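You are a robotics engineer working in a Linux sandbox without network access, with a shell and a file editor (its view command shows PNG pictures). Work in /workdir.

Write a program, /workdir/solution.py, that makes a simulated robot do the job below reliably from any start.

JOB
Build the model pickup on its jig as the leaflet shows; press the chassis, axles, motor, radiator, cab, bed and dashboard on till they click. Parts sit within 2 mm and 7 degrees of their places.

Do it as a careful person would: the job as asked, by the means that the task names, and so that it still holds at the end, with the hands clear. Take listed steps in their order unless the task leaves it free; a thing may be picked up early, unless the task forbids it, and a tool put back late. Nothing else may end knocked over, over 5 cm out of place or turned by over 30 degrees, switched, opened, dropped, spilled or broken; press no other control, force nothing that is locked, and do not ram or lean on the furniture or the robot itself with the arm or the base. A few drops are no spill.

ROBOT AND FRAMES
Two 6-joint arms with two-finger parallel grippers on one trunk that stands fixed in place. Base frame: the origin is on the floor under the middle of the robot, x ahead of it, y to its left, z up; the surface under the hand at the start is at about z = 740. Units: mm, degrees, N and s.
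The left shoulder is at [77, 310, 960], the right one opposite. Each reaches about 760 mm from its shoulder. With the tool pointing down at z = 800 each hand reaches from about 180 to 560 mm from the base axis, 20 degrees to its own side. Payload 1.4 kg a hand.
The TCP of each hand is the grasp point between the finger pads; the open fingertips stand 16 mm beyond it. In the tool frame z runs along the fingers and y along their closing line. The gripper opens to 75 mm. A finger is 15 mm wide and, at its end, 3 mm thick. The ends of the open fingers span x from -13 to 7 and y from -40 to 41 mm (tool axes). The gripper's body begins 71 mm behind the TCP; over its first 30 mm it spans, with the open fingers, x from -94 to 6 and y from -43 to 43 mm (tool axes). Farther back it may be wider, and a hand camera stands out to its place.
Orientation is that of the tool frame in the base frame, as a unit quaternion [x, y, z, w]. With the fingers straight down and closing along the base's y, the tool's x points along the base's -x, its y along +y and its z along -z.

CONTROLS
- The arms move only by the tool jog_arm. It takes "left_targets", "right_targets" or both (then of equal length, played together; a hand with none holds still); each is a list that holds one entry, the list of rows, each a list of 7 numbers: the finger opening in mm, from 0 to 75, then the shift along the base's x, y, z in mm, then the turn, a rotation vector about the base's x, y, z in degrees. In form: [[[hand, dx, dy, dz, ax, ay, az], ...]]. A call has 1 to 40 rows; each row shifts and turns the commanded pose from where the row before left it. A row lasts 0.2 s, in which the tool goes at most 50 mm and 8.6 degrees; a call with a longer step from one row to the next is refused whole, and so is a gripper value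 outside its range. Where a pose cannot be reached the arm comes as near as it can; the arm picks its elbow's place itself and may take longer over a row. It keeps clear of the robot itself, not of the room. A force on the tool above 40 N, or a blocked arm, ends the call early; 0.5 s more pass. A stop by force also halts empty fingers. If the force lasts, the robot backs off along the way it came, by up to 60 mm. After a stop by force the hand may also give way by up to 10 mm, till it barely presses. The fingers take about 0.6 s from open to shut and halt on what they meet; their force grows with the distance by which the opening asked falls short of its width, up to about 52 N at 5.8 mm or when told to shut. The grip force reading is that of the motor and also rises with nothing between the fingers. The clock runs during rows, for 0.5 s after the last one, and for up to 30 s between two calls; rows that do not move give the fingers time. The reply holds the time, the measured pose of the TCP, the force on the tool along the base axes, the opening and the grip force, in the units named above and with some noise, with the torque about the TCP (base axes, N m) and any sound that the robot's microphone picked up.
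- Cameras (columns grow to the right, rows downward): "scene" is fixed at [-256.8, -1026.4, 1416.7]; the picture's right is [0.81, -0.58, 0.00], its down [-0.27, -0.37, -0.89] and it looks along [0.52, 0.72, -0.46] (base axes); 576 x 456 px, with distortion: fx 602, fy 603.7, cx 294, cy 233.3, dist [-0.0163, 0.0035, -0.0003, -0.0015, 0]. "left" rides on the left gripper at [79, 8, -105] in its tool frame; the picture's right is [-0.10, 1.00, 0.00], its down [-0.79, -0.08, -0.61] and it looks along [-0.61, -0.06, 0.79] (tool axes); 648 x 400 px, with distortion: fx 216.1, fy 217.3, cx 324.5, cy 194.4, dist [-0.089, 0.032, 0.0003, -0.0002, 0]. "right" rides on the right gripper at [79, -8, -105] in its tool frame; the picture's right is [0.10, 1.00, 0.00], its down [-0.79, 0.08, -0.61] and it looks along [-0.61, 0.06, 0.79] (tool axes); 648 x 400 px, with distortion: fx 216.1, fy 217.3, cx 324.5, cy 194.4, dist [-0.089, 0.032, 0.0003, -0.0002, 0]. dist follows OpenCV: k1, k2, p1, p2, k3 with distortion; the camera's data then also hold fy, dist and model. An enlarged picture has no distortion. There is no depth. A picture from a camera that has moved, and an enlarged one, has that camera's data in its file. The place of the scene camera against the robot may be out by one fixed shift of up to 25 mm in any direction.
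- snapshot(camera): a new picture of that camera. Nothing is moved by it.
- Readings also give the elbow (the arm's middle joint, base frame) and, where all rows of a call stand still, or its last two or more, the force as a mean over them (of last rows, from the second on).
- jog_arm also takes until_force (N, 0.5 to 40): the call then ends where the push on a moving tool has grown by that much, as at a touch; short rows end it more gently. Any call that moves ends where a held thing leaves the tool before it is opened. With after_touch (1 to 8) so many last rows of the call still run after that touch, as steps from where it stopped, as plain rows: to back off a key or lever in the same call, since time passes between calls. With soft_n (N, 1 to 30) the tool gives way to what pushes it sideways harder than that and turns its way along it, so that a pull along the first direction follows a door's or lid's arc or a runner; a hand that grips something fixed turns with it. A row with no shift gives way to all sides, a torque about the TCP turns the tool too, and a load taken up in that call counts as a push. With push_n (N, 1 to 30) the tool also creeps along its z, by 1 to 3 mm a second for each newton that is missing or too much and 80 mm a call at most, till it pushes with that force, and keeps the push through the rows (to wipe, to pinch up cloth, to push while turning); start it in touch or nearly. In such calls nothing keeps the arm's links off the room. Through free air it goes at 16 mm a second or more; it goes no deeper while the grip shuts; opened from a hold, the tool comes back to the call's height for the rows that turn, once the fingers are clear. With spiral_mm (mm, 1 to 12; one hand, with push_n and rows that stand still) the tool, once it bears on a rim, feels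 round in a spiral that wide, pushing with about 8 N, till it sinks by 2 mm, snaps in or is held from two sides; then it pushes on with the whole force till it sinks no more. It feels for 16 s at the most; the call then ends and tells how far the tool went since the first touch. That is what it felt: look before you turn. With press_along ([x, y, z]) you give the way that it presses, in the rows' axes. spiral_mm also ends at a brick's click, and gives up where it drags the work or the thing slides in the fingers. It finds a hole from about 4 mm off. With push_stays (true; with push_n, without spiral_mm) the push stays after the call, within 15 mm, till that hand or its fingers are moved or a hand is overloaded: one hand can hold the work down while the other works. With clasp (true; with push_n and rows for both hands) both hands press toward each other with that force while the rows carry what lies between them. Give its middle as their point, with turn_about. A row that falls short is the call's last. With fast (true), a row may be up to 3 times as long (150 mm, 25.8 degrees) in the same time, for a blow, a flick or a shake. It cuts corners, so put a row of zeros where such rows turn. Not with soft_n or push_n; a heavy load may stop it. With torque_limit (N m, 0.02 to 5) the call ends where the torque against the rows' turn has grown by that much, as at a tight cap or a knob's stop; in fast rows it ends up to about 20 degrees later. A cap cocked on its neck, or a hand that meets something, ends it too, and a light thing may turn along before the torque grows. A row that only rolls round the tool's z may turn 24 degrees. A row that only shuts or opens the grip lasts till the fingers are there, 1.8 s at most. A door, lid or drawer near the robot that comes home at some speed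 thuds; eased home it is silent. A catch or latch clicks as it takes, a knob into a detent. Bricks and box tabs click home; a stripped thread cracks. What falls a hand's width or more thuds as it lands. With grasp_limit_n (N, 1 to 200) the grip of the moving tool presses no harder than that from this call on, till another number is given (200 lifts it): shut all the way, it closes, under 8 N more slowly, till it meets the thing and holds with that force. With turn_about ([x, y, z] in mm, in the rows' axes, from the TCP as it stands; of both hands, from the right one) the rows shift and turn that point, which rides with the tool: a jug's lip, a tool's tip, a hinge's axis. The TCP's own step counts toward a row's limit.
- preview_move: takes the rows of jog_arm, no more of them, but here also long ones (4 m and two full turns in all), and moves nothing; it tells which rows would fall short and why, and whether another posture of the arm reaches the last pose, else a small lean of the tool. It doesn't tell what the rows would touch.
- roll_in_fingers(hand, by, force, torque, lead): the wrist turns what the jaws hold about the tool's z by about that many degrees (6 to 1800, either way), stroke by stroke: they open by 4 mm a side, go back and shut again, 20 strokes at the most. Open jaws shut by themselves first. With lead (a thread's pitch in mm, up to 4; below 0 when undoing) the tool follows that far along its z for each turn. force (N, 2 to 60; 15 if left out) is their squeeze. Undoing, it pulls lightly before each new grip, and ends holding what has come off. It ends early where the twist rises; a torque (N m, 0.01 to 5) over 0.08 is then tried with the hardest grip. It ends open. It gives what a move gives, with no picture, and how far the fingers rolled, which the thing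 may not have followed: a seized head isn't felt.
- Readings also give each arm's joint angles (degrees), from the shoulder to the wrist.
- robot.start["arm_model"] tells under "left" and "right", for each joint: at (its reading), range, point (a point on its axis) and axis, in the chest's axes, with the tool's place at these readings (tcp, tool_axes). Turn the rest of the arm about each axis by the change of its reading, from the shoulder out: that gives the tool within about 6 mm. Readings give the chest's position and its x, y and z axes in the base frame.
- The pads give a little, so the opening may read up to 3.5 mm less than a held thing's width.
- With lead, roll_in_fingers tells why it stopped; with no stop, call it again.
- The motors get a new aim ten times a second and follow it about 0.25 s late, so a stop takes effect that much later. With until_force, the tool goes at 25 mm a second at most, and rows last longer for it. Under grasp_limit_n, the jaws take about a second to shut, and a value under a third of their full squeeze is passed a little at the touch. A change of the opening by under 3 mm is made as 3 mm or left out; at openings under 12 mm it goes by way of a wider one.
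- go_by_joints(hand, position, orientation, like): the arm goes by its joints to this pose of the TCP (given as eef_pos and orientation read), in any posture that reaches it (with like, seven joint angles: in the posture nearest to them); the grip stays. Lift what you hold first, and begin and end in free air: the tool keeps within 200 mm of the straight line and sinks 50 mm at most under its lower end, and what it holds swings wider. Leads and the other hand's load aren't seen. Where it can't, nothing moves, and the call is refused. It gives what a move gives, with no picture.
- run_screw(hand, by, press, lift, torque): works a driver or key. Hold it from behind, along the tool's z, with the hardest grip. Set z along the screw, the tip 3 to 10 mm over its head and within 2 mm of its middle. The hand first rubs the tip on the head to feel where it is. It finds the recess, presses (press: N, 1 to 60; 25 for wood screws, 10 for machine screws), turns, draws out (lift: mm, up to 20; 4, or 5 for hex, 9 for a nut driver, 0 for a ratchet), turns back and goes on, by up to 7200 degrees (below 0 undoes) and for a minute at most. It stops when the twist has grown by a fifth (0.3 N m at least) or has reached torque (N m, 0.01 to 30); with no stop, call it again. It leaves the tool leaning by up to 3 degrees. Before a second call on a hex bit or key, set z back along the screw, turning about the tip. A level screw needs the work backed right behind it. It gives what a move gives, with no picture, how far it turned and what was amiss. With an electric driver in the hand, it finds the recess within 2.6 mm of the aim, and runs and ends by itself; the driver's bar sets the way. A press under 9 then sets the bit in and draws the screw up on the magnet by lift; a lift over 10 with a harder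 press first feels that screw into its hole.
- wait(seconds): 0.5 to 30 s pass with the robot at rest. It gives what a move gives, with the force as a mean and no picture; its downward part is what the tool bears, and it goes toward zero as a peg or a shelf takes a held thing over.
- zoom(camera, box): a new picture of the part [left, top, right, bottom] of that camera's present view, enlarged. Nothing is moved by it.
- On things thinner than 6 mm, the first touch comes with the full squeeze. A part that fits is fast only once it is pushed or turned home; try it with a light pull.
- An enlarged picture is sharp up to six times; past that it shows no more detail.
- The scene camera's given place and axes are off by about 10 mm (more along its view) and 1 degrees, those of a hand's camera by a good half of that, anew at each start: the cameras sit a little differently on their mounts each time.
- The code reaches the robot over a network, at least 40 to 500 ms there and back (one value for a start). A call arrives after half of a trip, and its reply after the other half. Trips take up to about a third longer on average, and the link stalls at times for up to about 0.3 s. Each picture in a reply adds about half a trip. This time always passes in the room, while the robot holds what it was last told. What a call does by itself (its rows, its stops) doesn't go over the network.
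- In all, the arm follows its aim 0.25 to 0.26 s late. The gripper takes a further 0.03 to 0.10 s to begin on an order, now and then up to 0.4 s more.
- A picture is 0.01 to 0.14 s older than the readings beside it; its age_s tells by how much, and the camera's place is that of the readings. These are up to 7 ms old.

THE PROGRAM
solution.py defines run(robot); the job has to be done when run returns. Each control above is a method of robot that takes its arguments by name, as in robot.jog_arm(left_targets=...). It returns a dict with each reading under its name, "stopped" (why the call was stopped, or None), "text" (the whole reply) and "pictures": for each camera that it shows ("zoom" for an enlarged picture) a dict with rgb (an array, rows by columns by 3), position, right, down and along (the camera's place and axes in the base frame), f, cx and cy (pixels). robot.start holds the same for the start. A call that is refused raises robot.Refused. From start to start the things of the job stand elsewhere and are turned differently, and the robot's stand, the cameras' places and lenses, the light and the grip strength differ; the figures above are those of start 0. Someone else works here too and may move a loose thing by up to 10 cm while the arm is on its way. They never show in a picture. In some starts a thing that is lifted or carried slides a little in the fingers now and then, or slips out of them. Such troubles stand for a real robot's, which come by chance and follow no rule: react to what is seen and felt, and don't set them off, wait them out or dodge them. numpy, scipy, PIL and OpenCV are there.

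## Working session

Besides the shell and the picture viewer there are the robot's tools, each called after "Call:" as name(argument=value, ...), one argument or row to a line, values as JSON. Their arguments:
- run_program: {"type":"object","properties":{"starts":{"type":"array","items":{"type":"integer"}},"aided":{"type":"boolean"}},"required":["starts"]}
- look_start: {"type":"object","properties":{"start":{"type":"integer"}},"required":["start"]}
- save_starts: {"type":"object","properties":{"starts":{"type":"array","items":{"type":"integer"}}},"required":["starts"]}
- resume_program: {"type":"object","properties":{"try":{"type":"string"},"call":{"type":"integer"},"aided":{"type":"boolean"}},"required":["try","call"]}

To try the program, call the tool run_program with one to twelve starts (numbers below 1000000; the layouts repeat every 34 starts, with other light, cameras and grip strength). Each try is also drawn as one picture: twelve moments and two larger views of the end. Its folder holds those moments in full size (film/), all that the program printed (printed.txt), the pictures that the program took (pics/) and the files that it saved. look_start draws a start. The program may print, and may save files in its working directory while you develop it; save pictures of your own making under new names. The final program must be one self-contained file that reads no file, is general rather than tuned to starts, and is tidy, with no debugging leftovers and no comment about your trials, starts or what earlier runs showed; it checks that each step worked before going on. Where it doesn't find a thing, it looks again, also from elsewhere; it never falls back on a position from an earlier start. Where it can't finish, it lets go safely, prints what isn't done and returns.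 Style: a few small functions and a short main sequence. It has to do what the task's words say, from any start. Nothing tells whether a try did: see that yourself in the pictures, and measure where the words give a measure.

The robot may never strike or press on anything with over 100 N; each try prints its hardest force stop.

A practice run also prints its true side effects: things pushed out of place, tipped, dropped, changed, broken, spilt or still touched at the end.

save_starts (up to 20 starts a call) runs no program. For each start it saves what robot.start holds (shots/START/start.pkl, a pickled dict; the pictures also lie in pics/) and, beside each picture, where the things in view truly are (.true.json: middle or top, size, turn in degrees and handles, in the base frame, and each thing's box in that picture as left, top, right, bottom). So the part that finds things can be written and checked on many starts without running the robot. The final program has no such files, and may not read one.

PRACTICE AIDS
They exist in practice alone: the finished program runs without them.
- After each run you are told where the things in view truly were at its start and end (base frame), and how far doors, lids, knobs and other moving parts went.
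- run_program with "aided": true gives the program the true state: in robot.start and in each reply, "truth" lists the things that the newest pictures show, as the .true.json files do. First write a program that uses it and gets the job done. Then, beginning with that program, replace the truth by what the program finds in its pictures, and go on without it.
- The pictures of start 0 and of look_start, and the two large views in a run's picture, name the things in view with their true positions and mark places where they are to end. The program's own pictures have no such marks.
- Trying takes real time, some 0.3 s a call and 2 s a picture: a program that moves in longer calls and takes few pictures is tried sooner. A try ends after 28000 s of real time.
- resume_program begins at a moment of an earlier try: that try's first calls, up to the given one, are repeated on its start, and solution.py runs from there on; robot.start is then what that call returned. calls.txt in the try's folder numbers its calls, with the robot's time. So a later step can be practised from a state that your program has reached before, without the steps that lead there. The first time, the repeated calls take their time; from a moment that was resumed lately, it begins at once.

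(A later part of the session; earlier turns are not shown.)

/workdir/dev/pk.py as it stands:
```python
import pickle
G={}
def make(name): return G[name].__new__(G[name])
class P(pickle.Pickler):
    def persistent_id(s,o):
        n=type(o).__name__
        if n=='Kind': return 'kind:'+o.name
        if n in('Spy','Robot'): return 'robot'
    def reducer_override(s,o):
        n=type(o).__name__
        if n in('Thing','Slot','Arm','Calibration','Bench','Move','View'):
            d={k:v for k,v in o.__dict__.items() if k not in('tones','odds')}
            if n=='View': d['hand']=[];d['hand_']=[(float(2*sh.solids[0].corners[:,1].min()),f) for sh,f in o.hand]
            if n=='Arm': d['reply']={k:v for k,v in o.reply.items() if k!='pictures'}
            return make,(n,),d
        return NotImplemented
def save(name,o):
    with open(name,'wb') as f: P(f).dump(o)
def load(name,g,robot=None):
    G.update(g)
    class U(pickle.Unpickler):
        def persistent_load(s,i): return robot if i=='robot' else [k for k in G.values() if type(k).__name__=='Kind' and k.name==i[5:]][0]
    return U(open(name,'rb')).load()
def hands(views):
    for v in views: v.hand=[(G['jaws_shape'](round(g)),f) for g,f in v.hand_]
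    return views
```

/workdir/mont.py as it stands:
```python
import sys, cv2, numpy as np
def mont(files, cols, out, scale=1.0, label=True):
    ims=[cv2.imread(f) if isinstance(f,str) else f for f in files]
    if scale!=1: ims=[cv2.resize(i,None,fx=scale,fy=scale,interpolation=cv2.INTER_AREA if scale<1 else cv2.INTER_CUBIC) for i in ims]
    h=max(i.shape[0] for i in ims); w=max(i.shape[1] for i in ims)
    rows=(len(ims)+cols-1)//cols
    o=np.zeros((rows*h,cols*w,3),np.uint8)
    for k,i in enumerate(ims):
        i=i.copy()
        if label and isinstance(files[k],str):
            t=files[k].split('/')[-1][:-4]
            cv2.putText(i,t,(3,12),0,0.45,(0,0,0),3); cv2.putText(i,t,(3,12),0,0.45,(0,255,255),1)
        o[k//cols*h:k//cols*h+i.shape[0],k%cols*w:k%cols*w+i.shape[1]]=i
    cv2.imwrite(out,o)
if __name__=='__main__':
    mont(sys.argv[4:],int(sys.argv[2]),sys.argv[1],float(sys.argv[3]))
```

```bash
cd /workdir && cat src/06_fitting.py && cat dev/h.py && cat dev/sum.sh
```

```text
# ---------------------------------------------------------------- fitting shapes to pictures

GOOD, FAIR, POOR = 0.58, 0.45, 0.4


@lru_cache(8)
def tones(view):
    """The picture on a scale on which an edge is about as strong in a shadow as in the light."""
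    return np.log(cv2.GaussianBlur(view.rgb.astype(np.float32), (0, 0), 0.8) + 25)


def unhidden(points, eye, around):
    """Which world points are not hidden from an eye by the (shape, pose) pairs around."""
    seen = np.ones(len(points), bool)
    for shape, frame in around:
        back, tried = inv(frame), np.flatnonzero(seen)
        seen[tried] = ~shape.hides(apply(back, points[tried]), apply(back, eye))
    return seen


def in_sight(view, points, around):
    seen = view.inside(view.pixels(points), 3)
    seen[seen] = unhidden(points[seen], view.camera[:3, 3], [*around, *view.hand])
    return seen


class Group:
    """Shapes that are fixed to each other, each with its pose in the group; it can be fitted like a shape."""

    def __init__(self, members):
        self.members = members
        self.outline = np.vstack([apply(frame, shape.outline) for shape, frame in members])
        self.middle = (self.outline.min(0) + self.outline.max(0)) / 2
        self.radius = norm(self.outline - self.middle, axis=1).max()

    def seen_edges(self, eye):
        found = []
        for k, (shape, frame) in enumerate(self.members):
            edges = shape.seen_edges(apply(inv(frame), eye))
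            edges = np.c_[apply(frame, edges[:, :3]), edges[:, 3], edges[:, 4:7] @ frame[:3, :3].T]
            found.append(edges[unhidden(edges[:, :3], eye, self.members[:k] + self.members[k + 1:])])
        return np.vstack(found)


def edge_profiles(shape, frame, view, around, reach, step, most):
    """For the shape's edge points in a view: their weights, how a step of its pose moves them across their
    edges, and how clear an edge the picture has at each offset across them (offsets in mm at the shape)."""
    edges = shape.seen_edges(apply(inv(frame), view.camera[:3, 3]))
    edges = edges[view.inside(view.pixels(apply(frame, edges[:, :3])))]
    edges = edges[::len(edges) // most + 1]
    points = apply(frame, edges[:, :3])
    seen = in_sight(view, points, around)
    edges, points = edges[seen], points[seen]
    if len(points) < 3:
        return np.zeros(0), np.zeros((0, 6)), np.zeros((0, 2 * round(reach / step) + 1), np.float32)
    along, ways = edges[:, 4:7] @ frame[:3, :3].T, unit(points - view.camera[:3, 3])
    across = unit(np.cross(along, ways))
    pixels = view.pixels(points)
    per_across, per_along = view.pixels(points + across) - pixels, view.pixels(points + np.cross(ways, across)) - pixels
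    scale = np.median(norm(per_across, axis=1))
    offsets = np.arange(-round(reach / step) - 1, round(reach / step) + 2) * step
    image = tones(view) if step * scale < 1.5 else cv2.GaussianBlur(tones(view), (0, 0), 0.5 * step * scale)
    line = pixels[:, None] + per_across[:, None] * offsets[:, None]
    lanes = [sample(image, line + per_along[:, None] * k * max(0.5, 1.5 / scale)) for k in (-1, 0, 1)]
    slope = norm(sum(lane[:, 2:] - lane[:, :-2] for lane in lanes), axis=2) / 6 * max(1, 1 / (step * scale))
    wobble = norm((lanes[0] - lanes[2])[:, 1:-1], axis=2) / 3
    floor = cv2.blur(slope, (2 * round(max(0.8, 5 / scale) / step) + 1, 1))
    clear = np.maximum(slope - 0.8 * floor - 0.5 * wobble, 0) * view.inside(line[:, 1:-1])
    weight = np.minimum(edges[:, 3], 1.5) * norm(np.cross(along, ways), axis=1)
    lever = points - apply(frame, shape.middle)
    return weight, np.c_[across, np.radians(np.cross(lever, across))], clear / (clear + 0.04)


def gather_profiles(shape, frame, views, around, reach, step, most):
    return map(np.concatenate, zip(*(edge_profiles(shape, frame, view, around, reach, step, most) for view in views)))


def stepped(shape, frame, step):
    """The pose after a step about the shape's middle."""
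    return moved(frame @ pose(shape.middle), step) @ pose(-shape.middle)


def search_edges(shape, frame, views, spread, around):
    """The pose within the spread (a covariance) at which the shape's edges best meet those of the pictures."""
    sigma = np.sqrt(np.diag(spread))
    reach = min(2.5 * np.hypot(sigma[:3].max(), np.radians(sigma[3:].max()) * shape.radius), 12) + 0.5
    step = max(reach / 30, 0.15)
    weight, jacobian, clear = gather_profiles(shape, frame, views, around, reach, step, 500 // len(views) + 60)
    if len(weight) < 10:
        return frame
    rng, root = np.random.default_rng(0), np.linalg.cholesky(spread)
    start = np.arange(len(weight)) * (clear.shape[1] + 2)
    best = np.zeros((1, 6))
    for width, count in ((1, 1500), (0.35, 700), (0.15, 500), (0.06, 400)):
        blurred = cv2.GaussianBlur(cv2.dilate(clear, np.ones((1, 2 * round(width * reach / step / 14) + 1))), (0, 0),
                                   0.5 + width * reach / step / 20, sigmaY=1e-3)
        table = np.pad(blurred - blurred.mean(1, keepdims=True), ((0, 0), (1, 1))).ravel()
        tries = np.r_[best, best[rng.integers(len(best), size=count)] + width * rng.normal(size=(count, 6))]
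        offsets = np.rint((tries @ (jacobian @ root / step).T).clip(-clear.shape[1] // 2, clear.shape[1] // 2 + 1)).astype(int)
        score = table[offsets + start + clear.shape[1] // 2 + 1] @ weight / weight.sum() - 0.002 * (tries ** 2).sum(1)
        best = tries[np.argsort(-score)[:12]]
    return stepped(shape, frame, root @ best[0])


def settle_edges(shape, frame, views, guess, spread, around):
    """Least squares on the nearest edges. Gives the pose, its covariance and the share of the edges that
    were found, which is not a number if too few of them are in sight."""
    scale = max(view.focal[0] / norm(view.camera[:3, 3] - frame[:3, 3]) for view in views)
    step, prior = max(0.1, 0.5 / scale), np.linalg.inv(spread)
    weight, jacobian, clear = gather_profiles(shape, frame, views, around, 14 * step, step, 500)
    if weight.sum() < 25:
        return frame, spread, np.nan
    offsets, change = np.arange(-14, 15) * step, np.zeros(6)
    off_guess = step_to(guess @ pose(shape.middle), frame @ pose(shape.middle))
    for width in np.array([5, 5, 4, 4, 3, 3, 2.5, 2.5, 2.5, 2.5]) * step:
        near = clear ** 2 * np.exp(-0.5 * ((offsets - (jacobian @ change)[:, None]) / width) ** 2)
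        found, trust = near @ offsets / (near.sum(1) + 1e-9), weight * near.max(1) / (4 * step) ** 2
        information = jacobian.T @ (jacobian * trust[:, None]) + prior
        change = np.linalg.solve(information, jacobian.T @ (trust * found) - prior @ off_guess)
    return stepped(shape, frame, change), np.linalg.inv(information), weight @ np.sqrt(near.max(1)) / weight.sum()


def fit(shape, guess, views, spread, around=()):
    frame = search_edges(shape, guess, views, spread, around)
    frame = settle_edges(shape, frame, views, guess, spread, around)[0]
    return settle_edges(shape, frame, views, guess, spread, around)


def doubt(*sigmas):
    return np.diag(np.square(sigmas, dtype=float))
import sys,time,json,traceback,os
sys.path.insert(0,'/workdir/dev')
import pk
np.set_printoptions(precision=1,suppress=True,linewidth=250)
ARG=json.load(open('/workdir/dev/arg.json'));ARG.update(ARG.get(os.getcwd().split('start')[-1],{}))
def LOG(*a):
    with open('log.txt','a') as f: print(*a,file=f)
def odd(r): return [l for l in r['text'].splitlines() if not l.startswith(('left_','right_','clock','chest','left joints','right joints','stops so far'))]
class Spy:
    def __init__(s,robot): s.r=robot;s.start=robot.start;s.Refused=robot.Refused;s.n=0;s.clock=0
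    def __getattr__(s,k):
        f=getattr(s.r,k)
        def g(*a,**kw):
            s.n+=1
            try: r=f(*a,**kw)
            except s.Refused as e: LOG('  !! refused',s.n,k,str(e)[:200]);raise
            s.clock=r.get('clock',s.clock)
            o=[l for l in odd(r) if k not in('snapshot','zoom') or 'heard' in l]
            if o and o!=['heard: snap']: LOG('  !!',s.n,k,sys._getframe(4).f_code.co_name,' | '.join(o)[:330])
            return r
        return g
def overlay(view,things,gamma=0.75,col=(0,255,0)):
    im=(255*(view.rgb[...,::-1]/255)**gamma).astype(np.uint8).copy()
    for k,(shape,frame) in enumerate(things):
        e=shape.seen_edges(apply(inv(frame),view.camera[:3,3]));P=apply(frame,e[:,:3])
        ok=in_sight(view,P,[t for j,t in enumerate(things) if j!=k]);T=e[:,4:7]@frame[:3,:3].T*e[:,3:4]*0.22
        for a,b in zip(view.pixels(P-T)[ok],view.pixels(P+T)[ok]):
            cv2.line(im,tuple((a*16).round().astype(int).tolist()),tuple((b*16).round().astype(int).tolist()),col,1,cv2.LINE_AA,4)
    return np.ascontiguousarray(im[::-1,::-1])
SHOTS=[0]
def show(tag,views,things,text='',keep=None):
    os.makedirs('o',exist_ok=True);name='%03d_%s'%(SHOTS[0],tag.replace(' ','_'));SHOTS[0]+=1
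    for k,view in enumerate(views):
        im=overlay(view,things)
        for c,w in(((0,0,0),3),((0,255,255),1)): cv2.putText(im,name+' '+text,(3,14),0,.5,c,w)
        cv2.imwrite('o/%s_%d.jpg'%(name,k),im)
    pk.save('o/'+name+'.pkl',(views,[f for _,f in things],keep));return SHOTS[0]-1
def kind_of(shape): return ([k for k in [JIG,RACK,LEAFLET]+PARTS if k.shape is shape]+[JIG])[0]
def describe(T): return '%d/%d'%(round(np.degrees(np.arctan2(-T[1,0],-T[0,0]))),round(np.degrees(np.arccos(-T[2,2].clip(-1,1)))))
def wrap(name,owner=None):
    def deco(f):
        old=getattr(owner,name) if owner else globals()[name]
        def new(*a,**k): return f(old,*a,**k)
        setattr(owner,name,new) if owner else globals().__setitem__(name,new)
    return deco
LAST={}
def caller(skip=('new','_','fit_here','seen_proud','fit_truck','<genexpr>','<listcomp>')):
    f=sys._getframe(1)
    while f.f_code.co_name in skip: f=f.f_back
    return f.f_code.co_name
@wrap('fit')
def _(old,shape,guess,views,spread,around=()):
    r=old(shape,guess,views,spread,around);who=caller()
    if who=='see_load' and spread[:3,:3].trace()>30 and not r[2]>LAST['q']+.06: return r
    LAST['q']=r[2]
    if who!='examine':
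        d=step_to(guess@pose(shape.middle),r[0]@pose(shape.middle));t='q%.2f %s'%(r[2],d.round(1))+(' at slot %s'%step_to(LAST['slot'].place,r[0]@LAST['slot'].on_jig)[:2] if who=='see_truck' else '')
        n=show(who+'_'+kind_of(shape).name,views,[(shape,r[0])],t,(guess,spread,[(kind_of(s),f) for s,f in around]));LOG('    fit',n,who,t,'' if views[0].sure else 'UNSURE')
    return r
@wrap('look_closely')
def _(old,b,t,n,known=()):
    w,c=old(b,t,n,known);W,C=LAST['close'] if known else([],[]);LAST['close']=W+w,C+c;return w,c
@wrap('likeliest')
def _(old,b,t,g,v,n):
    r=old(b,t,g,v,n)
    if r[0].quality<GOOD or n>2: LOG('    likeliest',n,' | '.join('q%.2f (%d,%d,%d) up%.2f'%(o.quality,*o.middle,o.pose[2,2]) for o in r[:4]))
    return r
@wrap('look_over')
def _(old,*a): LAST['over']=old(*a);return LAST['over']
@wrap('inspect')
def _(old,bench,part,*a):
    was=part.pose;t=time.time();r=old(bench,part,*a);V=sum(LAST['close'],[])
    n=show('inspect_'+part.kind.name,V[len(V)//2:],[(part.kind.shape,part.pose)],'q%.2f'%part.quality,(V,[part]+[t for t in bench.things if t is not part],0,was))
    LOG('  inspect',n,part.kind.name,r,'q%.2f'%part.quality,part.middle,'up%.2f'%part.pose[2,2],'ASKEW'*bool(askew(part.kind,part.pose)),step_to(was,part.pose).round(1),'%d views %.0fs'%(len(V)//2,time.time()-t),'' if all(v.sure for v in V) else 'UNSURE');return r
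def stock(old,bench,*a):
    t=time.time();was=list(bench.things);old(bench,*a);SHOTS[0]+=1;pk.save('stock%03d.pkl'%SHOTS[0],(LAST.pop('over'),bench,was))
    LOG('  stock',SHOTS[0],old.__name__,'%.0fs'%(time.time()-t),'missing',[k.name for k in bench.missing(PARTS)],'clutter',len(bench.clutter),'; '.join('%s q%d (%d,%d)%s'%(t.kind.name,100*t.quality,*t.middle[:2],'' if t.pose[2,2]>.99 else ' up%.2f'%t.pose[2,2]) for t in bench.things if t not in was),'suspects',' '.join('%s q%d (%d,%d)'%(t.kind.name,100*t.quality,*t.middle[:2]) for t in bench.suspects if t.kind in bench.missing(PARTS)))
wrap('take_stock')(stock);wrap('look_around')(stock)
@wrap('find_leaflet')
def _(old,views):
    t=old(views);pk.save('bearings.pkl',views);LOG('  bearings',len(views),'views; leaflet',t and (t.pose[:3,3],turn_of(t.pose),round(t.quality,2)));return t
@wrap('plan')
def _(old,bench,part,*a):
    t=time.time();m=old(bench,part,*a)
    LOG('  plan',part.kind.name,'NONE' if m is None else '%s w%.1f o%s %s>%s %s m%.0f,%.0f'%(m.arm.name,m.width,[round(o-m.width) for o in m.openings],describe(m.source@m.grip),describe(m.target@m.grip),'last' if m.last else 'regrip %s'%m.target[:2,3],m.arm.margin(m.source@m.grip),m.arm.margin(m.target@m.grip)),'%.1fs'%(time.time()-t));return m
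@wrap('plan_aside')
def _(old,bench,part):
    m=old(bench,part);LOG('  aside',part.kind.name,'NONE' if m is None else '%s w%.1f %s>%s %s'%(m.arm.name,m.width,describe(m.source@m.grip),describe(m.target@m.grip),m.target[:2,3]));return m
@wrap('set_aside')
def _(old,b,part):
    LAST['b']=b
    try: return old(b,part)
    except Mishap as e: LOG('  MISHAP aside',b.arms[0].robot.n,e);raise
@wrap('creep',Arm)
def _(old,a,goal,way,*tol):
    n=a.robot.n;r=old(a,goal,way,*tol);LOG('    creep',caller(),a.robot.n-n,step_to(goal,a.tool)[:3],r)
    if not r or a.robot.n-n>5: LOG('\n'.join(RING[-2-(a.robot.n-n):]))
    return r
@wrap('aim',Push)
def _(old,p,depth,force=0,*a,**k):
    old(p,depth,force,*a,**k);LAST.setdefault('push',[]).append('F%d:%.1f/%.0f%s(%.1f,%.1f)'%(force,p.height,p.arm.force@p.slot.way,'*'*p.slot.clicked,*np.delete(p.off,abs(p.slot.way).argmax())))
    if ARG.get('peek') and p.arm.load: peek(p.arm,p.slot)
def peek(a,slot,L=None):
    v=a.look();b=LAST['b'];L=L or a.load;L.pose=a.tool@a.held if a.load else L.pose;c=a.enlarge(v,v.pixels(apply(slot.place,40*np.array([X,Y,-X,-Y]))))
    n=show('peek',[c],[(L.kind.shape,L.pose)]+[(t.kind.shape,t.pose) for t in b.truck],str(step_to(slot.place,L.pose)[:3]));LOG('      peek',n,step_to(slot.place,L.pose)[:3],'lead',a.lead.round(2))
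@wrap('ease',Push)
def _(old,p):
    if ARG.get('peek2') and p.arm.load: peek(p.arm,p.slot)
    old(p);LOG('    push',caller(),p.arm.robot.n,' '.join(LAST.pop('push')),'eased %.1f'%(p.off@p.slot.way))
    if ARG.get('peek2') and p.arm.load: peek(p.arm,p.slot);LAST['peek']=p.arm.load
@wrap('grip',Arm)
def _(old,a,o):
    old(a,o)
    if LAST.get('peek'): peek(a,LAST['slot'],LAST.pop('peek'))
@wrap('pick')
def _(old,b,m): old(b,m);LOG('    picked',m.arm.robot.n,'gap',m.arm.gap,'held',step_to(pose(),m.arm.held@m.grip))
@wrap('advance')
def _(old,b,slot):
    LAST['slot']=slot;LAST['b']=b;a=b.arms[0];pk.save('s%04d.pkl'%a.robot.n,(b,LAST['slots'],a.robot.n,SHOTS[0]))
    try: return old(b,slot)
    except Mishap as e:
        LOG('  MISHAP',a.robot.n,e,[f.name for f in traceback.extract_tb(e.__traceback__) if f.name not in('_','new')][1:]);LAST['bad']=LAST.get('bad',0)+1
        if LAST['bad']>ARG.get('bad',5): LOG('GIVE UP');raise SystemExit
        raise
@wrap('fill')
def _(old,b,slot):
    a=b.arms[0];k=LAST['slots'].index(slot)
    if k>ARG.get('last',99): raise Mishap('dev stop')
    if not slot.clicked: LOG('STEP',k,slot.kind.name,'call',a.robot.n,'clock %.0f real %.0f'%(a.robot.clock,time.time()-LAST['t']))
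    return old(b,slot)
@wrap('leaflet_steps')
def _(old,jig): LAST['slots']=old(jig);LOG('jig',jig.pose[:3,3],turn_of(jig.pose));return LAST['slots']
@wrap('run')
def _(old,robot):
    robot=Spy(robot);LAST['t']=time.time()
    if not ARG.get('state'): old(robot)
    else:
        b,slots,robot.n,SHOTS[0]=pk.load('/workdir/runs/'+ARG['state'],globals(),robot);LAST['slots']=b.slots=slots;b.suspects=getattr(b,'suspects',[])
        exec(ARG.get('do',''),globals(),dict(b=b,slots=slots))
        try: print(all(fill(b,s) for s in slots if not s.part or s is [t for t in slots if t.part][-1]) and ARG.get('final') and [fill(b,s) for s in slots])
        except Mishap as e: print(e)
    import resource;LOG('END call',robot.n,'clock %.0f real %.0f cpu %.0f MB %.0f'%(robot.clock,time.time()-LAST['t'],time.process_time(),resource.getrusage(0).ru_maxrss/1024))
RING=[]
@wrap('play',Arm)
def _(old,a,aims,**o):
    t=a.robot.clock;r=old(a,aims,**o);RING.append('      %d %s rows %d dt %.1f aim %s lead %s off %s F %s'%(a.robot.n,caller(('new','_','through','straight')),len(aims),a.robot.clock-t,joints_for(a.side,a.aim).round(1),np.array2string(a.lead,precision=2),step_to(a.aim,a.reading)[:3],a.force));del RING[:-9];return r
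#!/bin/bash
# sum.sh NNN : digest of a batch
for d in /workdir/runs/$1_start*; do echo "== ${d##*/} $(grep END $d/log.txt) | $(tail -1 $d/printed.txt | cut -c1-120)"
grep -n "MISHAP\|GIVE\|False\|NONE\|!!\|UNSURE\|likeliest\|missing \['\|ASKEW" $d/log.txt | cut -c1-${2:-170} | head -${3:-14}; done
```

```bash
cd /workdir && ls runs/044_start41/o | sed -n 90,115p; python mont.py /tmp/m1.jpg 2 0.8 runs/044_start41/o/05[0-3]*.jpg
```

```text
039_inspect_wheel_1.jpg
040_pick_wheel.pkl
040_pick_wheel_0.jpg
041_see_load_wheel.pkl
041_see_load_wheel_0.jpg
042_see_load_wheel.pkl
042_see_load_wheel_0.jpg
043_see_truck_jig.pkl
043_see_truck_jig_0.jpg
044_enter_wheel.pkl
044_enter_wheel_0.jpg
045_see_truck_jig.pkl
045_see_truck_jig_0.jpg
046_height_in_wheel.pkl
046_height_in_wheel_0.jpg
047_inspect_wheel.pkl
047_inspect_wheel_0.jpg
047_inspect_wheel_1.jpg
048_pick_wheel.pkl
048_pick_wheel_0.jpg
049_see_load_wheel.pkl
049_see_load_wheel_0.jpg
050_see_load_wheel.pkl
050_see_load_wheel_0.jpg
051_see_truck_jig.pkl
051_see_truck_jig_0.jpg
```

View /tmp/m1.jpg

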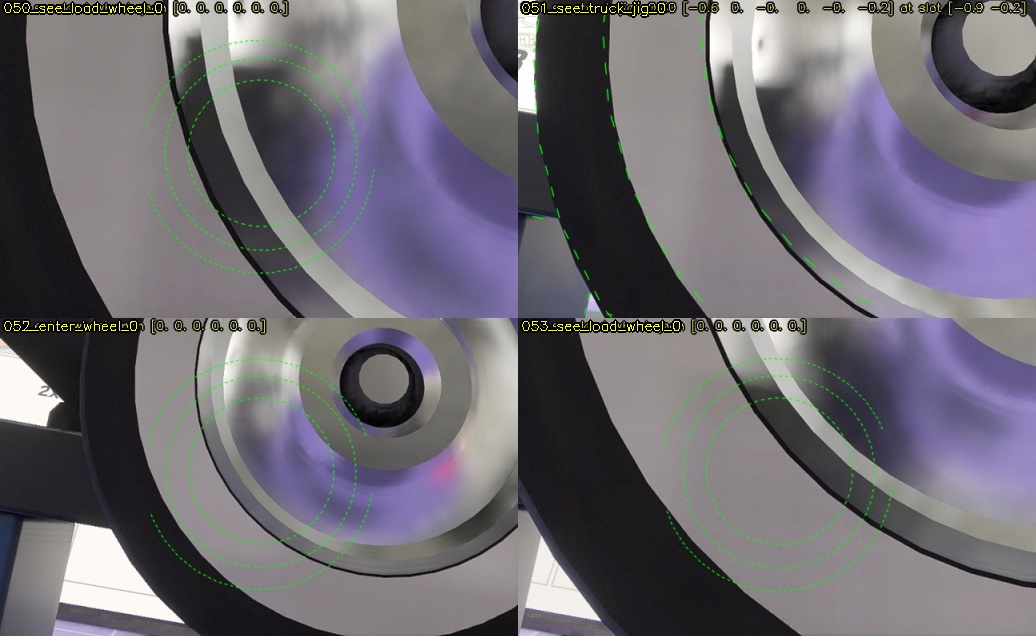

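```bash
cd /workdir && grep -n "STEP 6" -A32 runs/044_start41/log.txt | cut -c1-220; cat src/02_views.py | sed -n 1,175p
```

```text
134:STEP 6 wheel call 543 clock 724 real 470
135-  inspect 47 wheel True q0.89 [277.8 301.7  27.1] up1.00  [-6.4  0.8 -0.2 -0.4 -0.8  1.5] 2 views 9s 
136-  plan wheel left w46.0 o[14, 3] 1/60>24/61 last m50,31 31.5s
137-    fit 48 pick q0.90 [-0.6 -0.4 -1.   0.   0.  -0.3] UNSURE
138-    creep pick 3 [ 0.1  0.2 -1.1] True
139-    fit 49 see_load q0.87 [ 2.2  0.1  0.3 -0.3  0.7  0.7] UNSURE
140-    picked 571 gap 44.5 held [-2.5 -0.   1.  -0.5  0.6 -0.6]
141-    fit 50 see_load qnan [0. 0. 0. 0. 0. 0.] UNSURE
142-    fit 51 see_truck q0.80 [-0.6  0.  -0.   0.  -0.  -0.2] at slot [-0.9 -0.2] UNSURE
143-    creep enter 7 [-0.5  0.5  0.4] True
144-      572 travel rows 22 dt 5.4 aim [ 42.9  75.   44.7   2.5 118.7  33.9] lead [-0.14  1.08 -1.07 -0.07 -0.1  -0.15] off [-2.  -0.2  4.7] F [ 0.3 -0.1  1.6]
145-      576 enter rows 6 dt 3.0 aim [ 43.3  73.4  47.8   1.  118.9  34.1] lead [ 0.15 -0.09 -1.09  0.28  0.07  0.1 ] off [-1.9  4.  -8.1] F [ 9.7 -9.  -3.7]
146-      577 creep rows 4 dt 1.6 aim [ 43.6  72.6  48.3   0.6 119.1  34.3] lead [ 0.31 -0.56  0.23 -0.39  0.27  0.33] off [ 0.9  3.6 -6.3] F [ 3.6 -2.8 -1.2]
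147-      578 creep rows 6 dt 1.9 aim [ 43.7  72.3  49.1   0.2 119.2  34.4] lead [ 0.31 -0.61 -0.23 -0.21  0.33  0.41] off [-0.3  4.5 -9.7] F [ 3.3 -3.8 -1.7]
148-      579 creep rows 6 dt 1.9 aim [ 43.8  72.1  49.1   0.1 119.3  34.5] lead [ 0.22 -0.2  -1.12  0.27  0.27  0.37] off [-1.8  4.7 -9.9] F [ 2.9 -2.7 -1.4]
149-      580 creep rows 7 dt 2.2 aim [ 43.6  72.4  48.6   0.4 119.3  34.6] lead [ 0.17 -0.46 -0.77 -0.11  0.45  0.22] off [ -2.6   3.8 -11.6] F [ 1.9 -2.7 -1.3]
150-      581 creep rows 6 dt 1.9 aim [ 43.5  72.3  48.6   0.3 119.4  34.5] lead [ 0.14 -0.91  0.49 -1.06  0.54  0.09] off [ -2.    2.2 -10.6] F [ 5.6 -5.  -1.3]
151-      582 creep rows 6 dt 1.9 aim [ 43.4  72.   49.4  -0.3 119.5  34.3] lead [ 0.17 -1.12  0.27 -0.56  0.31  0.17] off [ -1.6   3.2 -13.1] F [ 3.5 -3.8 -1.4]
152-      583 creep rows 6 dt 1.9 aim [ 43.4  71.7  49.5  -0.3 119.4  34.3] lead [ 0.09 -0.7  -0.31 -0.38  0.28  0.22] off [ -2.6   3.1 -11.7] F [-0.3  0.3 -0.3]
153-    creep enter 7 [-1.3  1.2 -3.2] True
154-      582 creep rows 6 dt 1.9 aim [ 43.4  72.   49.4  -0.3 119.5  34.3] lead [ 0.17 -1.12  0.27 -0.56  0.31  0.17] off [ -1.6   3.2 -13.1] F [ 3.5 -3.8 -1.4]
155-      583 creep rows 6 dt 1.9 aim [ 43.4  71.7  49.5  -0.3 119.4  34.3] lead [ 0.09 -0.7  -0.31 -0.38  0.28  0.22] off [ -2.6   3.1 -11.7] F [-0.3  0.3 -0.3]
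156-      587 creep rows 4 dt 1.8 aim [ 44.2  70.6  51.8  -1.3 119.8  34.8] lead [ 0.22 -0.32 -0.72  0.21  0.33  0.33] off [-1.1  3.6 -8.6] F [ 3.1 -3.1 -1.9]
157-      588 creep rows 6 dt 2.0 aim [ 44.2  70.9  51.5  -0.9 119.8  34.8] lead [ 0.19 -0.76 -0.32 -0.25  0.4   0.15] off [ -1.9   3.7 -12.2] F [ 3.8 -3.6 -2. ]
158-      589 creep rows 6 dt 1.9 aim [ 44.2  70.7  51.7  -1.  119.9  34.7] lead [ 0.21 -0.99  0.14 -0.52  0.49  0.09] off [ -1.5   3.1 -12.3] F [-4.1  6.1  0.3]
159-      590 creep rows 6 dt 1.9 aim [ 44.2  70.5  52.   -1.3 119.9  34.7] lead [ 0.25 -0.65 -0.24 -0.43  0.49  0.26] off [ -1.5   3.9 -11. ] F [ 12.1 -10.3  -3.9]
160-      591 creep rows 6 dt 1.9 aim [ 44.2  70.6  51.9  -1.3 120.   34.7] lead [ 0.23 -0.48 -0.62 -0.22  0.49  0.32] off [ -2.    4.2 -11.1] F [ 4.  -3.3 -0.8]
161-      592 creep rows 6 dt 1.9 aim [ 44.2  70.8  51.7  -1.2 120.   34.8] lead [ 0.25 -0.48 -0.58 -0.06  0.57  0.3 ] off [ -1.6   3.7 -10.3] F [ 3.9 -2.8 -1.5]
162-      593 creep rows 6 dt 2.0 aim [ 44.2  70.8  51.6  -1.  120.   34.8] lead [ 0.21 -0.45 -1.27  0.33  0.57  0.43] off [ -3.2   4.7 -13.8] F [ 3.8 -2.1 -1.5]
163-    push enter 599 F0:17.6/-2(1.1,1.0) F2:14.6/1(0.6,-0.9) F2:11.5/-1(0.4,-1.0) F2:3.3/-2(0.2,-0.8) F4:3.2/3(-0.7,-0.6) eased 2.6
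164-    fit 52 enter qnan [0. 0. 0. 0. 0. 0.] 
165-    fit 53 see_load qnan [0. 0. 0. 0. 0. 0.] 
166-    fit 54 see_truck q0.77 [ 0.3  0.2 -0.   0.  -0.  -0.1] at slot [0.1 0.2] 


# ---------------------------------------------------------------- pictures and the mat's grid

MAT_DEPTH, MAT_HALF_WIDTH, MAT_THICKNESS, MAT_HEIGHT, GRID, TABLE_RIM = 540, 360, 6, 746, 20, 28


class View:
    """A picture with its lens and the camera's pose in the world."""

    def __init__(self, picture, camera):
        self.rgb, self.camera = picture["rgb"], camera
        self.focal = np.array([picture["f"], picture.get("fy", picture["f"])])
        self.centre = np.array([picture["cx"], picture["cy"]])
        self.dist = np.array(picture.get("dist", np.zeros(5)), float)
        self.size = np.array(self.rgb.shape[1::-1])
        self.sure, self.hand, self.mat = False, [], None

    @property
    def lens(self):
        return np.array([[self.focal[0], 0, self.centre[0]], [0, self.focal[1], self.centre[1]], [0, 0, 1]])

    def straightened(self):
        """The view without the lens's distortion, with a mask of what the hand leaves to be seen."""
        view = View({"rgb": cv2.undistort(self.rgb, self.lens, self.dist), "f": self.focal[0], "fy": self.focal[1],
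                     "cx": self.centre[0], "cy": self.centre[1]}, self.camera)
        view.mat, view.shown = self.mat, np.ones(self.rgb.shape[:2], np.uint8)
        for shape, frame in self.hand:
            for solid in shape.solids:
                corners = apply(frame, solid.corners)
                if (apply(inv(self.camera), corners)[:, 2] > 5).all():
                    cv2.fillConvexPoly(view.shown, cv2.convexHull(view.pixels(corners).astype(np.int32)), 0)
        return view

    def pixels(self, points):
        """Where world points lie in the picture."""
        local = (points - self.camera[:3, 3]) @ self.camera[:3, :3]
        flat = local[..., :2] / np.maximum(local[..., 2:], 1e-3)
        if self.dist.any():
            k1, k2, p1, p2, k3 = self.dist
            x, y = flat[..., 0], flat[..., 1]
            r = np.minimum(x * x + y * y, 6)
            flat = flat * (1 + r * (k1 + r * (k2 + r * k3)))[..., None] + np.stack(
                [2 * p1 * x * y + p2 * (r + 2 * x * x), p1 * (r + 2 * y * y) + 2 * p2 * x * y], -1)
        return flat * self.focal + self.centre

    def rays(self, pixels):
        """Directions of pixels in the camera's axes."""
        flat = cv2.undistortPointsIter(np.array(pixels, float).reshape(-1, 1, 2), self.lens, self.dist, None, None,
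                                       (cv2.TERM_CRITERIA_COUNT, 12, 0))[:, 0]
        return np.c_[flat, np.ones(len(flat))]

    def inside(self, pixels, border=1):
        return ((pixels >= border) & (pixels <= self.size - 1 - border)).all(-1)


def sample(image, pixels):
    """The image's values at pixels given as an array of rows by columns by 2."""
    return cv2.remap(image, pixels.astype(np.float32), None, cv2.INTER_LINEAR, borderMode=cv2.BORDER_REPLICATE)


def is_purple(rgb):
    red, green, blue = np.moveaxis(cv2.GaussianBlur(rgb.astype(np.float32), (0, 0), 1.0) + 4, -1, 0)
    return (blue > 1.2 * green) & (red > 0.93 * green) & (blue > 1.03 * red)


def mat_colour(rgb, otherwise):
    """The logarithm of the mat's colour in a picture, if enough of it shows."""
    purple = rgb[is_purple(rgb)]
    return np.median(np.log(purple.astype(np.float32) + 4), 0) if len(purple) > 5000 else otherwise


def grid_points(rgb):
    """Points on the thin bright lines of the mat, strongest first, and the lines' directions."""
    grey = np.log(cv2.GaussianBlur(rgb.astype(np.float32) @ np.float32([0.35, 0.5, 0.15]), (0, 0), 1.1) + 10)
    gx, gy = cv2.Sobel(grey, -1, 1, 0, ksize=1) / 2, cv2.Sobel(grey, -1, 0, 1, ksize=1) / 2
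    xx, yy = cv2.Sobel(grey, -1, 2, 0, ksize=1), cv2.Sobel(grey, -1, 0, 2, ksize=1)
    xy = cv2.Sobel(gx, -1, 0, 1, ksize=1) / 2
    ridge = np.maximum(np.hypot((xx - yy) / 2, xy) - (xx + yy) / 2, 0)
    on_mat = cv2.erode(is_purple(rgb).astype(np.uint8), np.ones((5, 5), np.uint8)) > 0
    y, x = np.nonzero(on_mat & (ridge > 0.004))
    angle = np.arctan2(*(cv2.GaussianBlur(-m * ridge, (0, 0), 1.5)[y, x] for m in (2 * xy, xx - yy))) / 2
    across = np.c_[np.cos(angle), np.sin(angle)]
    offset = across * ((gx[y, x] * across[:, 0] + gy[y, x] * across[:, 1]) / ridge[y, x])[:, None]
    keep = np.flatnonzero(abs(offset).max(1, initial=0) < 0.55)
    keep = keep[np.argsort(-ridge[y, x][keep])[:4000]]
    return (np.c_[x, y] + offset)[keep], across[keep, ::-1] * [-1, 1]


def on_mat_plane(camera, rays):
    ways = rays @ camera[:3, :3].T
    depth = -camera[2, 3] / np.minimum(ways[:, 2], -1e-3)
    return camera[:3, 3] + ways * depth[:, None], ways, depth


def lines_of_patch(points, axis, middle):
    """For a small patch of roughly placed grid points: the line of each, and whether it lies on it."""
    warps = np.outer(np.exp(1j * np.radians(np.arange(-8, 9, 2))), np.arange(0.86, 1.15, 0.035)).ravel()
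    warped = ((points[:, :2] - middle[:2]) @ [1, 1j])[:, None] * warps
    cells = np.zeros(len(points))
    for k, values in enumerate((warped.real, warped.imag)):
        values = values[axis == k] / GRID
        phases = np.exp(2j * np.pi * values).mean(0)
        best = abs(phases).argmax()
        cells[axis == k] = values[:, best] - np.angle(phases[best]) / (2 * np.pi) + np.round(middle[k] / GRID)
    return np.round(cells) * GRID, abs(cells - np.round(cells)) < 0.15


def grow_grid_fit(view, rays, axis, lines, used, doubt):
    """Fits the camera's pose to a patch of the grid, then to ever more of it."""
    camera, rows = view.camera, np.arange(len(rays))
    prior = 30 * np.diag(1 / np.r_[30, 30, doubt[0], [doubt[1]] * 3] ** 2)
    width, spread = 2.0, None
    for round_ in range(14):
        points, ways, depth = on_mat_plane(camera, rays)
        slope = np.eye(3)[axis]
        slope[:, 2] = -ways[rows, axis] / ways[:, 2]
        jacobian = np.c_[slope, np.radians(np.cross(points - camera[:3, 3], slope))]
        noise = 0.5 * depth / view.focal[0] * norm(slope, axis=1)
        if round_ > 1:
            lines = np.round(points[rows, axis] / GRID) * GRID
            unsure = 6 * np.sqrt(((jacobian @ spread) * jacobian).sum(1))
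            used, width = unsure < 3, np.hypot(unsure, 1.5 * noise)
        error = points[rows, axis] - lines
        weight = used / (noise * (1 + (error / width) ** 2)) ** 2
        spread = np.linalg.inv(jacobian.T @ (jacobian * weight[:, None]) + prior)
        camera = moved(camera, -spread @ (jacobian.T @ (weight * error) + prior @ step_to(view.camera, camera)))
    return np.mean(abs(error) < np.minimum(2 * noise + 0.3, 2)), camera, 9 * spread


def camera_from_grid(view, doubt):
    """The camera's pose (up to whole cells) and its covariance, or None if too little grid shows."""
    pixels, along = grid_points(view.rgb)
    if len(pixels) < 200:
        return None
    rays = view.rays(pixels)
    points, ways, depth = on_mat_plane(view.camera, rays)
    run = abs(on_mat_plane(view.camera, view.rays(pixels + along))[0] - points)[:, :2]
    keep = (run.min(1) < 0.4 * run.max(1)) & (depth < 600) & (unit(ways)[:, 2] < -0.3)
    rays, points, axis = rays[keep], points[keep], run[keep].argmin(1)
    if len(rays) < 150:
        return None
    near = norm(points - view.camera[:3, 3], axis=1) ** -3
    best = (0.0, None, None)
    for middle in points[np.random.default_rng(0).choice(len(points), 8, p=near / near.sum())]:
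        patch = norm(points - middle, axis=1) < 50
        if np.bincount(axis[patch], minlength=2).min() >= 30 and best[0] < 0.8:
            lines, used = np.zeros(len(rays)), patch.copy()
            lines[patch], used[patch] = lines_of_patch(points[patch], axis[patch], middle)
            best = max(best, grow_grid_fit(view, rays, axis, lines, used, doubt), key=lambda fit: fit[0])
    if best[0] < 0.6:
        return None
    camera = best[1]
    camera[:2, 3] -= np.round((camera[:2, 3] - view.camera[:2, 3]) / GRID) * GRID
    return camera, best[2]


def cells_off(view):
    """By how many mm (whole cells) the mat's outline lies off its place in this view, or None. Wood's colour
    speaks only against the mat's near half, as the far one is hidden by what stands on it."""
    reach = 14
    xs = np.arange(-reach * GRID, MAT_DEPTH + reach * GRID, GRID) + GRID / 2
    ys = np.arange(-MAT_HALF_WIDTH - reach * GRID, MAT_HALF_WIDTH + reach * GRID, GRID) + GRID / 2
    pixels = view.pixels(np.stack(np.meshgrid(xs, ys, 0.0, indexing="ij"), -1)[:, :, 0])
    red, green, blue = np.moveaxis(sample(view.rgb, pixels).astype(float), -1, 0)
    purple = sample(is_purple(view.rgb).astype(np.float32), pixels) > 0.5
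    wood = (red > 1.15 * blue) & (green > 1.05 * blue) & (red > 60)
    whole, near = np.ones((2, MAT_DEPTH // GRID, 2 * MAT_HALF_WIDTH // GRID), np.float32)
    near[len(near) // 2:] = 0
    score = sum(cv2.matchTemplate(np.float32(votes * view.inside(pixels)), outline, cv2.TM_CCORR)
                for votes, outline in ((purple, whole), (-1 * wood, near)))
    second, first = np.sort(score.ravel())[-2:]
    return (np.array(np.unravel_index(score.argmax(), score.shape)) - reach) * GRID if first - second > 2.5 else None
```

```bash
cd /workdir && cat dev/st.py dev/pk.py dev/ed.py build.py; ls runs/044_start41/*.pkl | tr '\n' ' '; sed -n '/^def hand_shape/,/^def [a-z_]*shape/p' src/04_parts.py; grep -n "def jaws_shape" -A16 src/04_parts.py; grep -n "def rack_shape" -A10 src/04_parts.py;  grep -n "def wheel_shape" -A10 src/04_parts.py
```

```text
"""offline: redo take_stock's search on saved views. usage: st.py run/stockNNN.pkl ..."""
import sys,time,resource;sys.path[:0]=['/workdir','/workdir/dev']
import lib,pk
from lib import *
np.set_printoptions(precision=2,suppress=True,linewidth=200)
def load(f):
    V,b,was=pk.load('/workdir/runs/'+f,vars(lib));return pk.hands(V),b,was
def line(things): return '; '.join('%s q%d (%d,%d)%s'%(t.kind.name,100*t.quality,*t.middle[:2],'' if t.pose[2,2]>.99 else ' up%.2f'%t.pose[2,2]) for t in things)
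if __name__=='__main__':
    for f in sys.argv[1:]:
        V,b,was=load(f);t=time.time();old=b.things;b.things=list(was) if 'stock001' not in f else [find_leaflet(V[:10])]
        lib.look_over=lambda *a:V
        take_stock(b);print(f,'%.0fs'%(time.time()-t),resource.getrusage(0).ru_maxrss>>10,'MB missing',[k.name for k in b.missing(PARTS+[JIG,RACK])],line(b.things),flush=True)
import pickle
G={}
def make(name): return G[name].__new__(G[name])
class P(pickle.Pickler):
    def persistent_id(s,o):
        n=type(o).__name__
        if n=='Kind': return 'kind:'+o.name
        if n in('Spy','Robot'): return 'robot'
    def reducer_override(s,o):
        n=type(o).__name__
        if n in('Thing','Slot','Arm','Calibration','Bench','Move','View'):
            d={k:v for k,v in o.__dict__.items() if k not in('tones','odds')}
            if n=='View': d['hand']=[];d['hand_']=[(float(2*sh.solids[0].corners[:,1].min()),f) for sh,f in o.hand]
            if n=='Arm': d['reply']={k:v for k,v in o.reply.items() if k!='pictures'}
            return make,(n,),d
        return NotImplemented
def save(name,o):
    with open(name,'wb') as f: P(f).dump(o)
def load(name,g,robot=None):
    G.update(g)
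    class U(pickle.Unpickler):
        def persistent_load(s,i): return robot if i=='robot' else [k for k in G.values() if type(k).__name__=='Kind' and k.name==i[5:]][0]
    return U(open(name,'rb')).load()
def hands(views):
    for v in views: v.hand=[(G['jaws_shape'](round(g)),f) for g,f in v.hand_]
    return views
def edit(p,*pairs):
    p='/workdir/'+p;s=open(p).read()
    for a,b in pairs:
        if isinstance(a,tuple):
            i=s.index(a[0]);j=s.index(a[1],i) if a[1] else len(s);s=s[:i]+b+s[j:]
        else:
            assert s.count(a)==1,(p,a,s.count(a));s=s.replace(a,b)
    open(p,'w').write(s)
import glob,sys
src=''.join(open(f).read() for f in sorted(glob.glob('/workdir/src/*.py')))
extra=''.join('\n\n'+open(f).read() for f in sys.argv[1:])
open('/workdir/solution.py','w').write(src+extra)
open('/workdir/lib.py','w').write(src)
runs/044_start41/bearings.pkl runs/044_start41/s0167.pkl runs/044_start41/s0216.pkl runs/044_start41/s0266.pkl runs/044_start41/s0295.pkl runs/044_start41/s0337.pkl runs/044_start41/s0389.pkl runs/044_start41/s0432.pkl runs/044_start41/s0440.pkl runs/044_start41/s0491.pkl runs/044_start41/s0494.pkl runs/044_start41/s0540.pkl runs/044_start41/s0543.pkl runs/044_start41/s0801.pkl runs/044_start41/s0803.pkl runs/044_start41/s0805.pkl runs/044_start41/s0807.pkl runs/044_start41/stock001.pkl def hand_shape(gap):
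    """The jaws with their motor, the wrist, and the camera on its rod."""
    return Shape(jaws_shape(gap).solids, box((-89, -10), (-33, 33), (-168, -92), BLACK),
                 lathe((-44, 0, 0), Z, [(-215, 50), (-168, 50)], BLACK, 8), box((-10, 75), (-16, 16), (-131, -119), BLACK),
                 prism([(90, -108), (104, -126), (84, -143), (70, -122)], 1, (-30, 30), BLACK))
111:def jaws_shape(gap):
112-    """The jaws in the tool's frame. A finger's sections are: z, its back in x, and its inner and outer face in y."""
113-    sections = [(16, -7, 0, 2.8), (-13, -32, 0, 8), (-34, -57, 1.8, 17), (-50, -93, 3, 25), (-72, -96, 3, 26)]
114-    fingers = [Solid([(x, side * (gap / 2 + y), z) for z, back, *ys in pair for x in (back, 6) for y in ys], BLACK)
115-               for side in (1, -1) for pair in zip(sections, sections[1:])]
116-    return Shape(fingers, box((-98, 8), (-47, 47), (-92, -62), BLACK))
117-
118-
119-@lru_cache(None)
120-def hand_shape(gap):
121-    """The jaws with their motor, the wrist, and the camera on its rod."""
122-    return Shape(jaws_shape(gap).solids, box((-89, -10), (-33, 33), (-168, -92), BLACK),
123-                 lathe((-44, 0, 0), Z, [(-215, 50), (-168, 50)], BLACK, 8), box((-10, 75), (-16, 16), (-131, -119), BLACK),
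124-                 prism([(90, -108), (104, -126), (84, -143), (70, -122)], 1, (-30, 30), BLACK))
102:def rack_shape():
103-    return Shape(box((-87.1, 87.1), (-23.8, 23.8), (0, 12.2), WOOD))
104-
105-
106-def leaflet_shape():
107-    return Shape([Solid(apply(spin(1, 30), box((0, 3), (-210, 210), (6, 307), WHITE)[0].corners), WHITE)])
108-
109-
110-@lru_cache(None)
111-def jaws_shape(gap):
112-    """The jaws in the tool's frame. A finger's sections are: z, its back in x, and its inner and outer face in y."""
27:def wheel_shape():
28-    tyre = [(-8, 19.5), (-6.6, 22), (-4.1, 23), (4.1, 23), (6.6, 22), (8, 19.5)]
29-    return Shape(lathe((0, 0, 0), Y, tyre, BLACK, 32), lathe((0, 0, 0), Y, [(-8.1, 18.5), (8.1, 18.5)], WHITE, 32),
30-                 lathe((0, 0, 0), Y, [(-8.2, 14.1), (8.2, 14.1)], CHROME, 32))
31-
32-
33-def motor_shape():
34-    block = mirrored((11.8, 8.9), (17.1, 15), (17.1, 24.1), (5.9, 27.2))
35-    covers = [cushion((-18.9, 18.9), (-4.2, 4.2), (0, 3.7), 1.2, spin(0, -side * 26, (0, side * 12.5, 25.5)), CHROME) for side in (1, -1)]
36-    pipes = [tube([(x, side * 16, 20.5), (x - 0.3, side * 18.5, 18.9), (x - 0.6, side * 19.8, 16.5), (x - 3.2, side * 20.1, 8.2)], 1.8, CHROME)
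37-             for x in np.arange(-1.5, 2) * 9 + 1.7 for side in (1, -1)]
```

```bash
cd /workdir && sed -n 1,127p src/01_geometry.py
```

```text
"""Builds the model pickup on its jig.

The world frame is that of the cutting mat: the origin lies in the middle of its near edge, x points
away from the robot, y to the left, z up from its top. The mat's grid tells where a hand's camera
truly is, and shape models of the parts, fitted to the edges in the pictures, tell where the parts are.
Lengths are in mm, angles in degrees.
"""
import itertools
from dataclasses import dataclass, field
from functools import cached_property, lru_cache

import cv2
import numpy as np
from scipy.optimize import milp
from scipy.spatial import ConvexHull, cKDTree
from scipy.spatial.transform import Rotation

cv2.setNumThreads(1)
norm = np.linalg.norm
X, Y, Z = np.eye(3)


# ---------------------------------------------------------------- poses

def turn(vector):
    """Rotation matrix of a rotation vector."""
    return Rotation.from_rotvec(np.radians(vector).reshape(-1, 3)).as_matrix().reshape(*np.shape(vector), 3)


def turn_of(matrix):
    """Rotation vector of a rotation matrix or of a pose."""
    return np.degrees(Rotation.from_matrix(matrix[..., :3, :3]).as_rotvec())


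def pose(place=(0, 0, 0), rotation=np.eye(3)):
    place, rotation = np.asarray(place, float), np.asarray(rotation)
    out = np.zeros(np.broadcast_shapes(place.shape[:-1], rotation.shape[:-2]) + (4, 4))
    out[..., :3, :3], out[..., :3, 3], out[..., 3, 3] = rotation, place, 1
    return out


def spin(axis, angle, place=(0, 0, 0)):
    """Pose at a place, turned about the x, y or z axis (0, 1, 2); takes arrays of angles."""
    angle = np.radians(angle)
    out = np.zeros(np.shape(angle) + (3, 3))
    i, j = (axis + 1) % 3, (axis + 2) % 3
    out[..., axis, axis] = 1
    out[..., i, i] = out[..., j, j] = np.cos(angle)
    out[..., j, i], out[..., i, j] = np.sin(angle), -np.sin(angle)
    return pose(place, out)


def inv(frame):
    back = np.swapaxes(frame[..., :3, :3], -1, -2)
    return pose(-(back @ frame[..., :3, 3:])[..., 0], back)


def apply(frame, points):
    return np.asarray(points, float) @ np.swapaxes(frame[..., :3, :3], -1, -2) + (
        frame[..., None, :3, 3] if frame.ndim > 2 else frame[:3, 3])


def moved(frame, step):
    """The pose shifted by step[:3] and turned about its own origin by step[3:], in the outer axes."""
    step = np.asarray(step, float)
    rotation = frame[..., :3, :3] if step.shape[-1] == 3 else turn(step[..., 3:]) @ frame[..., :3, :3]
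    return pose(frame[..., :3, 3] + step[..., :3], rotation)


def step_to(start, goal):
    """The step that moves one pose to another."""
    rotation = goal[..., :3, :3] @ np.swapaxes(start[..., :3, :3], -1, -2)
    return np.concatenate([goal[..., :3, 3] - start[..., :3, 3], turn_of(rotation)], -1)


def unit(vector):
    return vector / np.maximum(norm(vector, axis=-1, keepdims=True), 1e-9)


def tool_down(place, yaw=0, lean=0, sideways=0):
    """Tool pose with the fingers down; a positive lean swings them ahead, away from the camera."""
    return spin(2, yaw, place) @ spin(1, -np.asarray(lean)) @ spin(0, sideways) @ spin(1, 180)


# ---------------------------------------------------------------- arm kinematics (side: 1 right, -1 left)

JOINT_LOW = np.array([-148, -88, 2, -88, 2, -118.0])
JOINT_HIGH = np.array([173, 118, 175, 88, 178, 118.0])
STRETCHED = 22
TCP_FROM_WRIST = np.array([44.2, 0, 166.2])


def shoulder(side):
    return np.array([60, -300 * side, 960.1])


def links(side, q):
    """Frames of the six joints and of the tool in the robot's base frame."""
    q = np.moveaxis(np.asarray(q, float), -1, 0)
    steps = [spin(2, side * q[0], shoulder(side)), spin(1, q[1], (20, 0, 0)), spin(1, q[2], (0, 0, 264)),
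             spin(1, q[3], (-60, 0, 245)), spin(0, side * (q[4] - 90), (0, 0, 74)), spin(2, side * q[5]),
             pose(TCP_FROM_WRIST)]
    return list(itertools.accumulate(steps, np.matmul))


def joints_for(side, tool):
    """Joint angles for tool poses in the base frame; beyond its reach the elbow is at its stop."""
    wrist = tool[..., :3, 3] - tool[..., :3, :3] @ TCP_FROM_WRIST - shoulder(side)
    heading = np.arctan2(wrist[..., 1], wrist[..., 0])
    local = spin(2, -np.degrees(heading)) @ tool
    x, z = local[..., :3, 0], local[..., :3, 2]
    pitch = np.arctan2(z[..., 0], z[..., 2]) % (2 * np.pi)
    out = np.hypot(wrist[..., 0], wrist[..., 1]) - 20 - 74 * np.sin(pitch)
    up = wrist[..., 2] - 74 * np.cos(pitch)
    upper, fore, crank = 264.0, np.hypot(60, 245), np.arctan2(60, 245)
    cosine = (out ** 2 + up ** 2 - upper ** 2 - fore ** 2) / (2 * upper * fore)
    bend = np.where(cosine < 1, np.arccos(np.clip(cosine, -1, 1)), -crank)
    lift = np.arctan2(out, up) - np.arctan2(fore * np.sin(bend), upper + fore * np.cos(bend))
    level = np.stack([np.cos(pitch), 0 * pitch, -np.sin(pitch)], -1)
    roll = np.arctan2((x * np.cross(z, level)).sum(-1), (x * level).sum(-1))
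    return np.degrees(np.stack([side * heading, lift, bend + crank, pitch - lift - bend - crank,
                                np.pi / 2 - side * np.arcsin(np.clip(z[..., 1], -1, 1)), side * roll], -1))


def joint_margin(q):
    """How far the joints are from their stops and the arm from being stretched out."""
    return np.minimum(np.minimum(q - JOINT_LOW, JOINT_HIGH - q).min(-1), q[..., 2] - STRETCHED)
```

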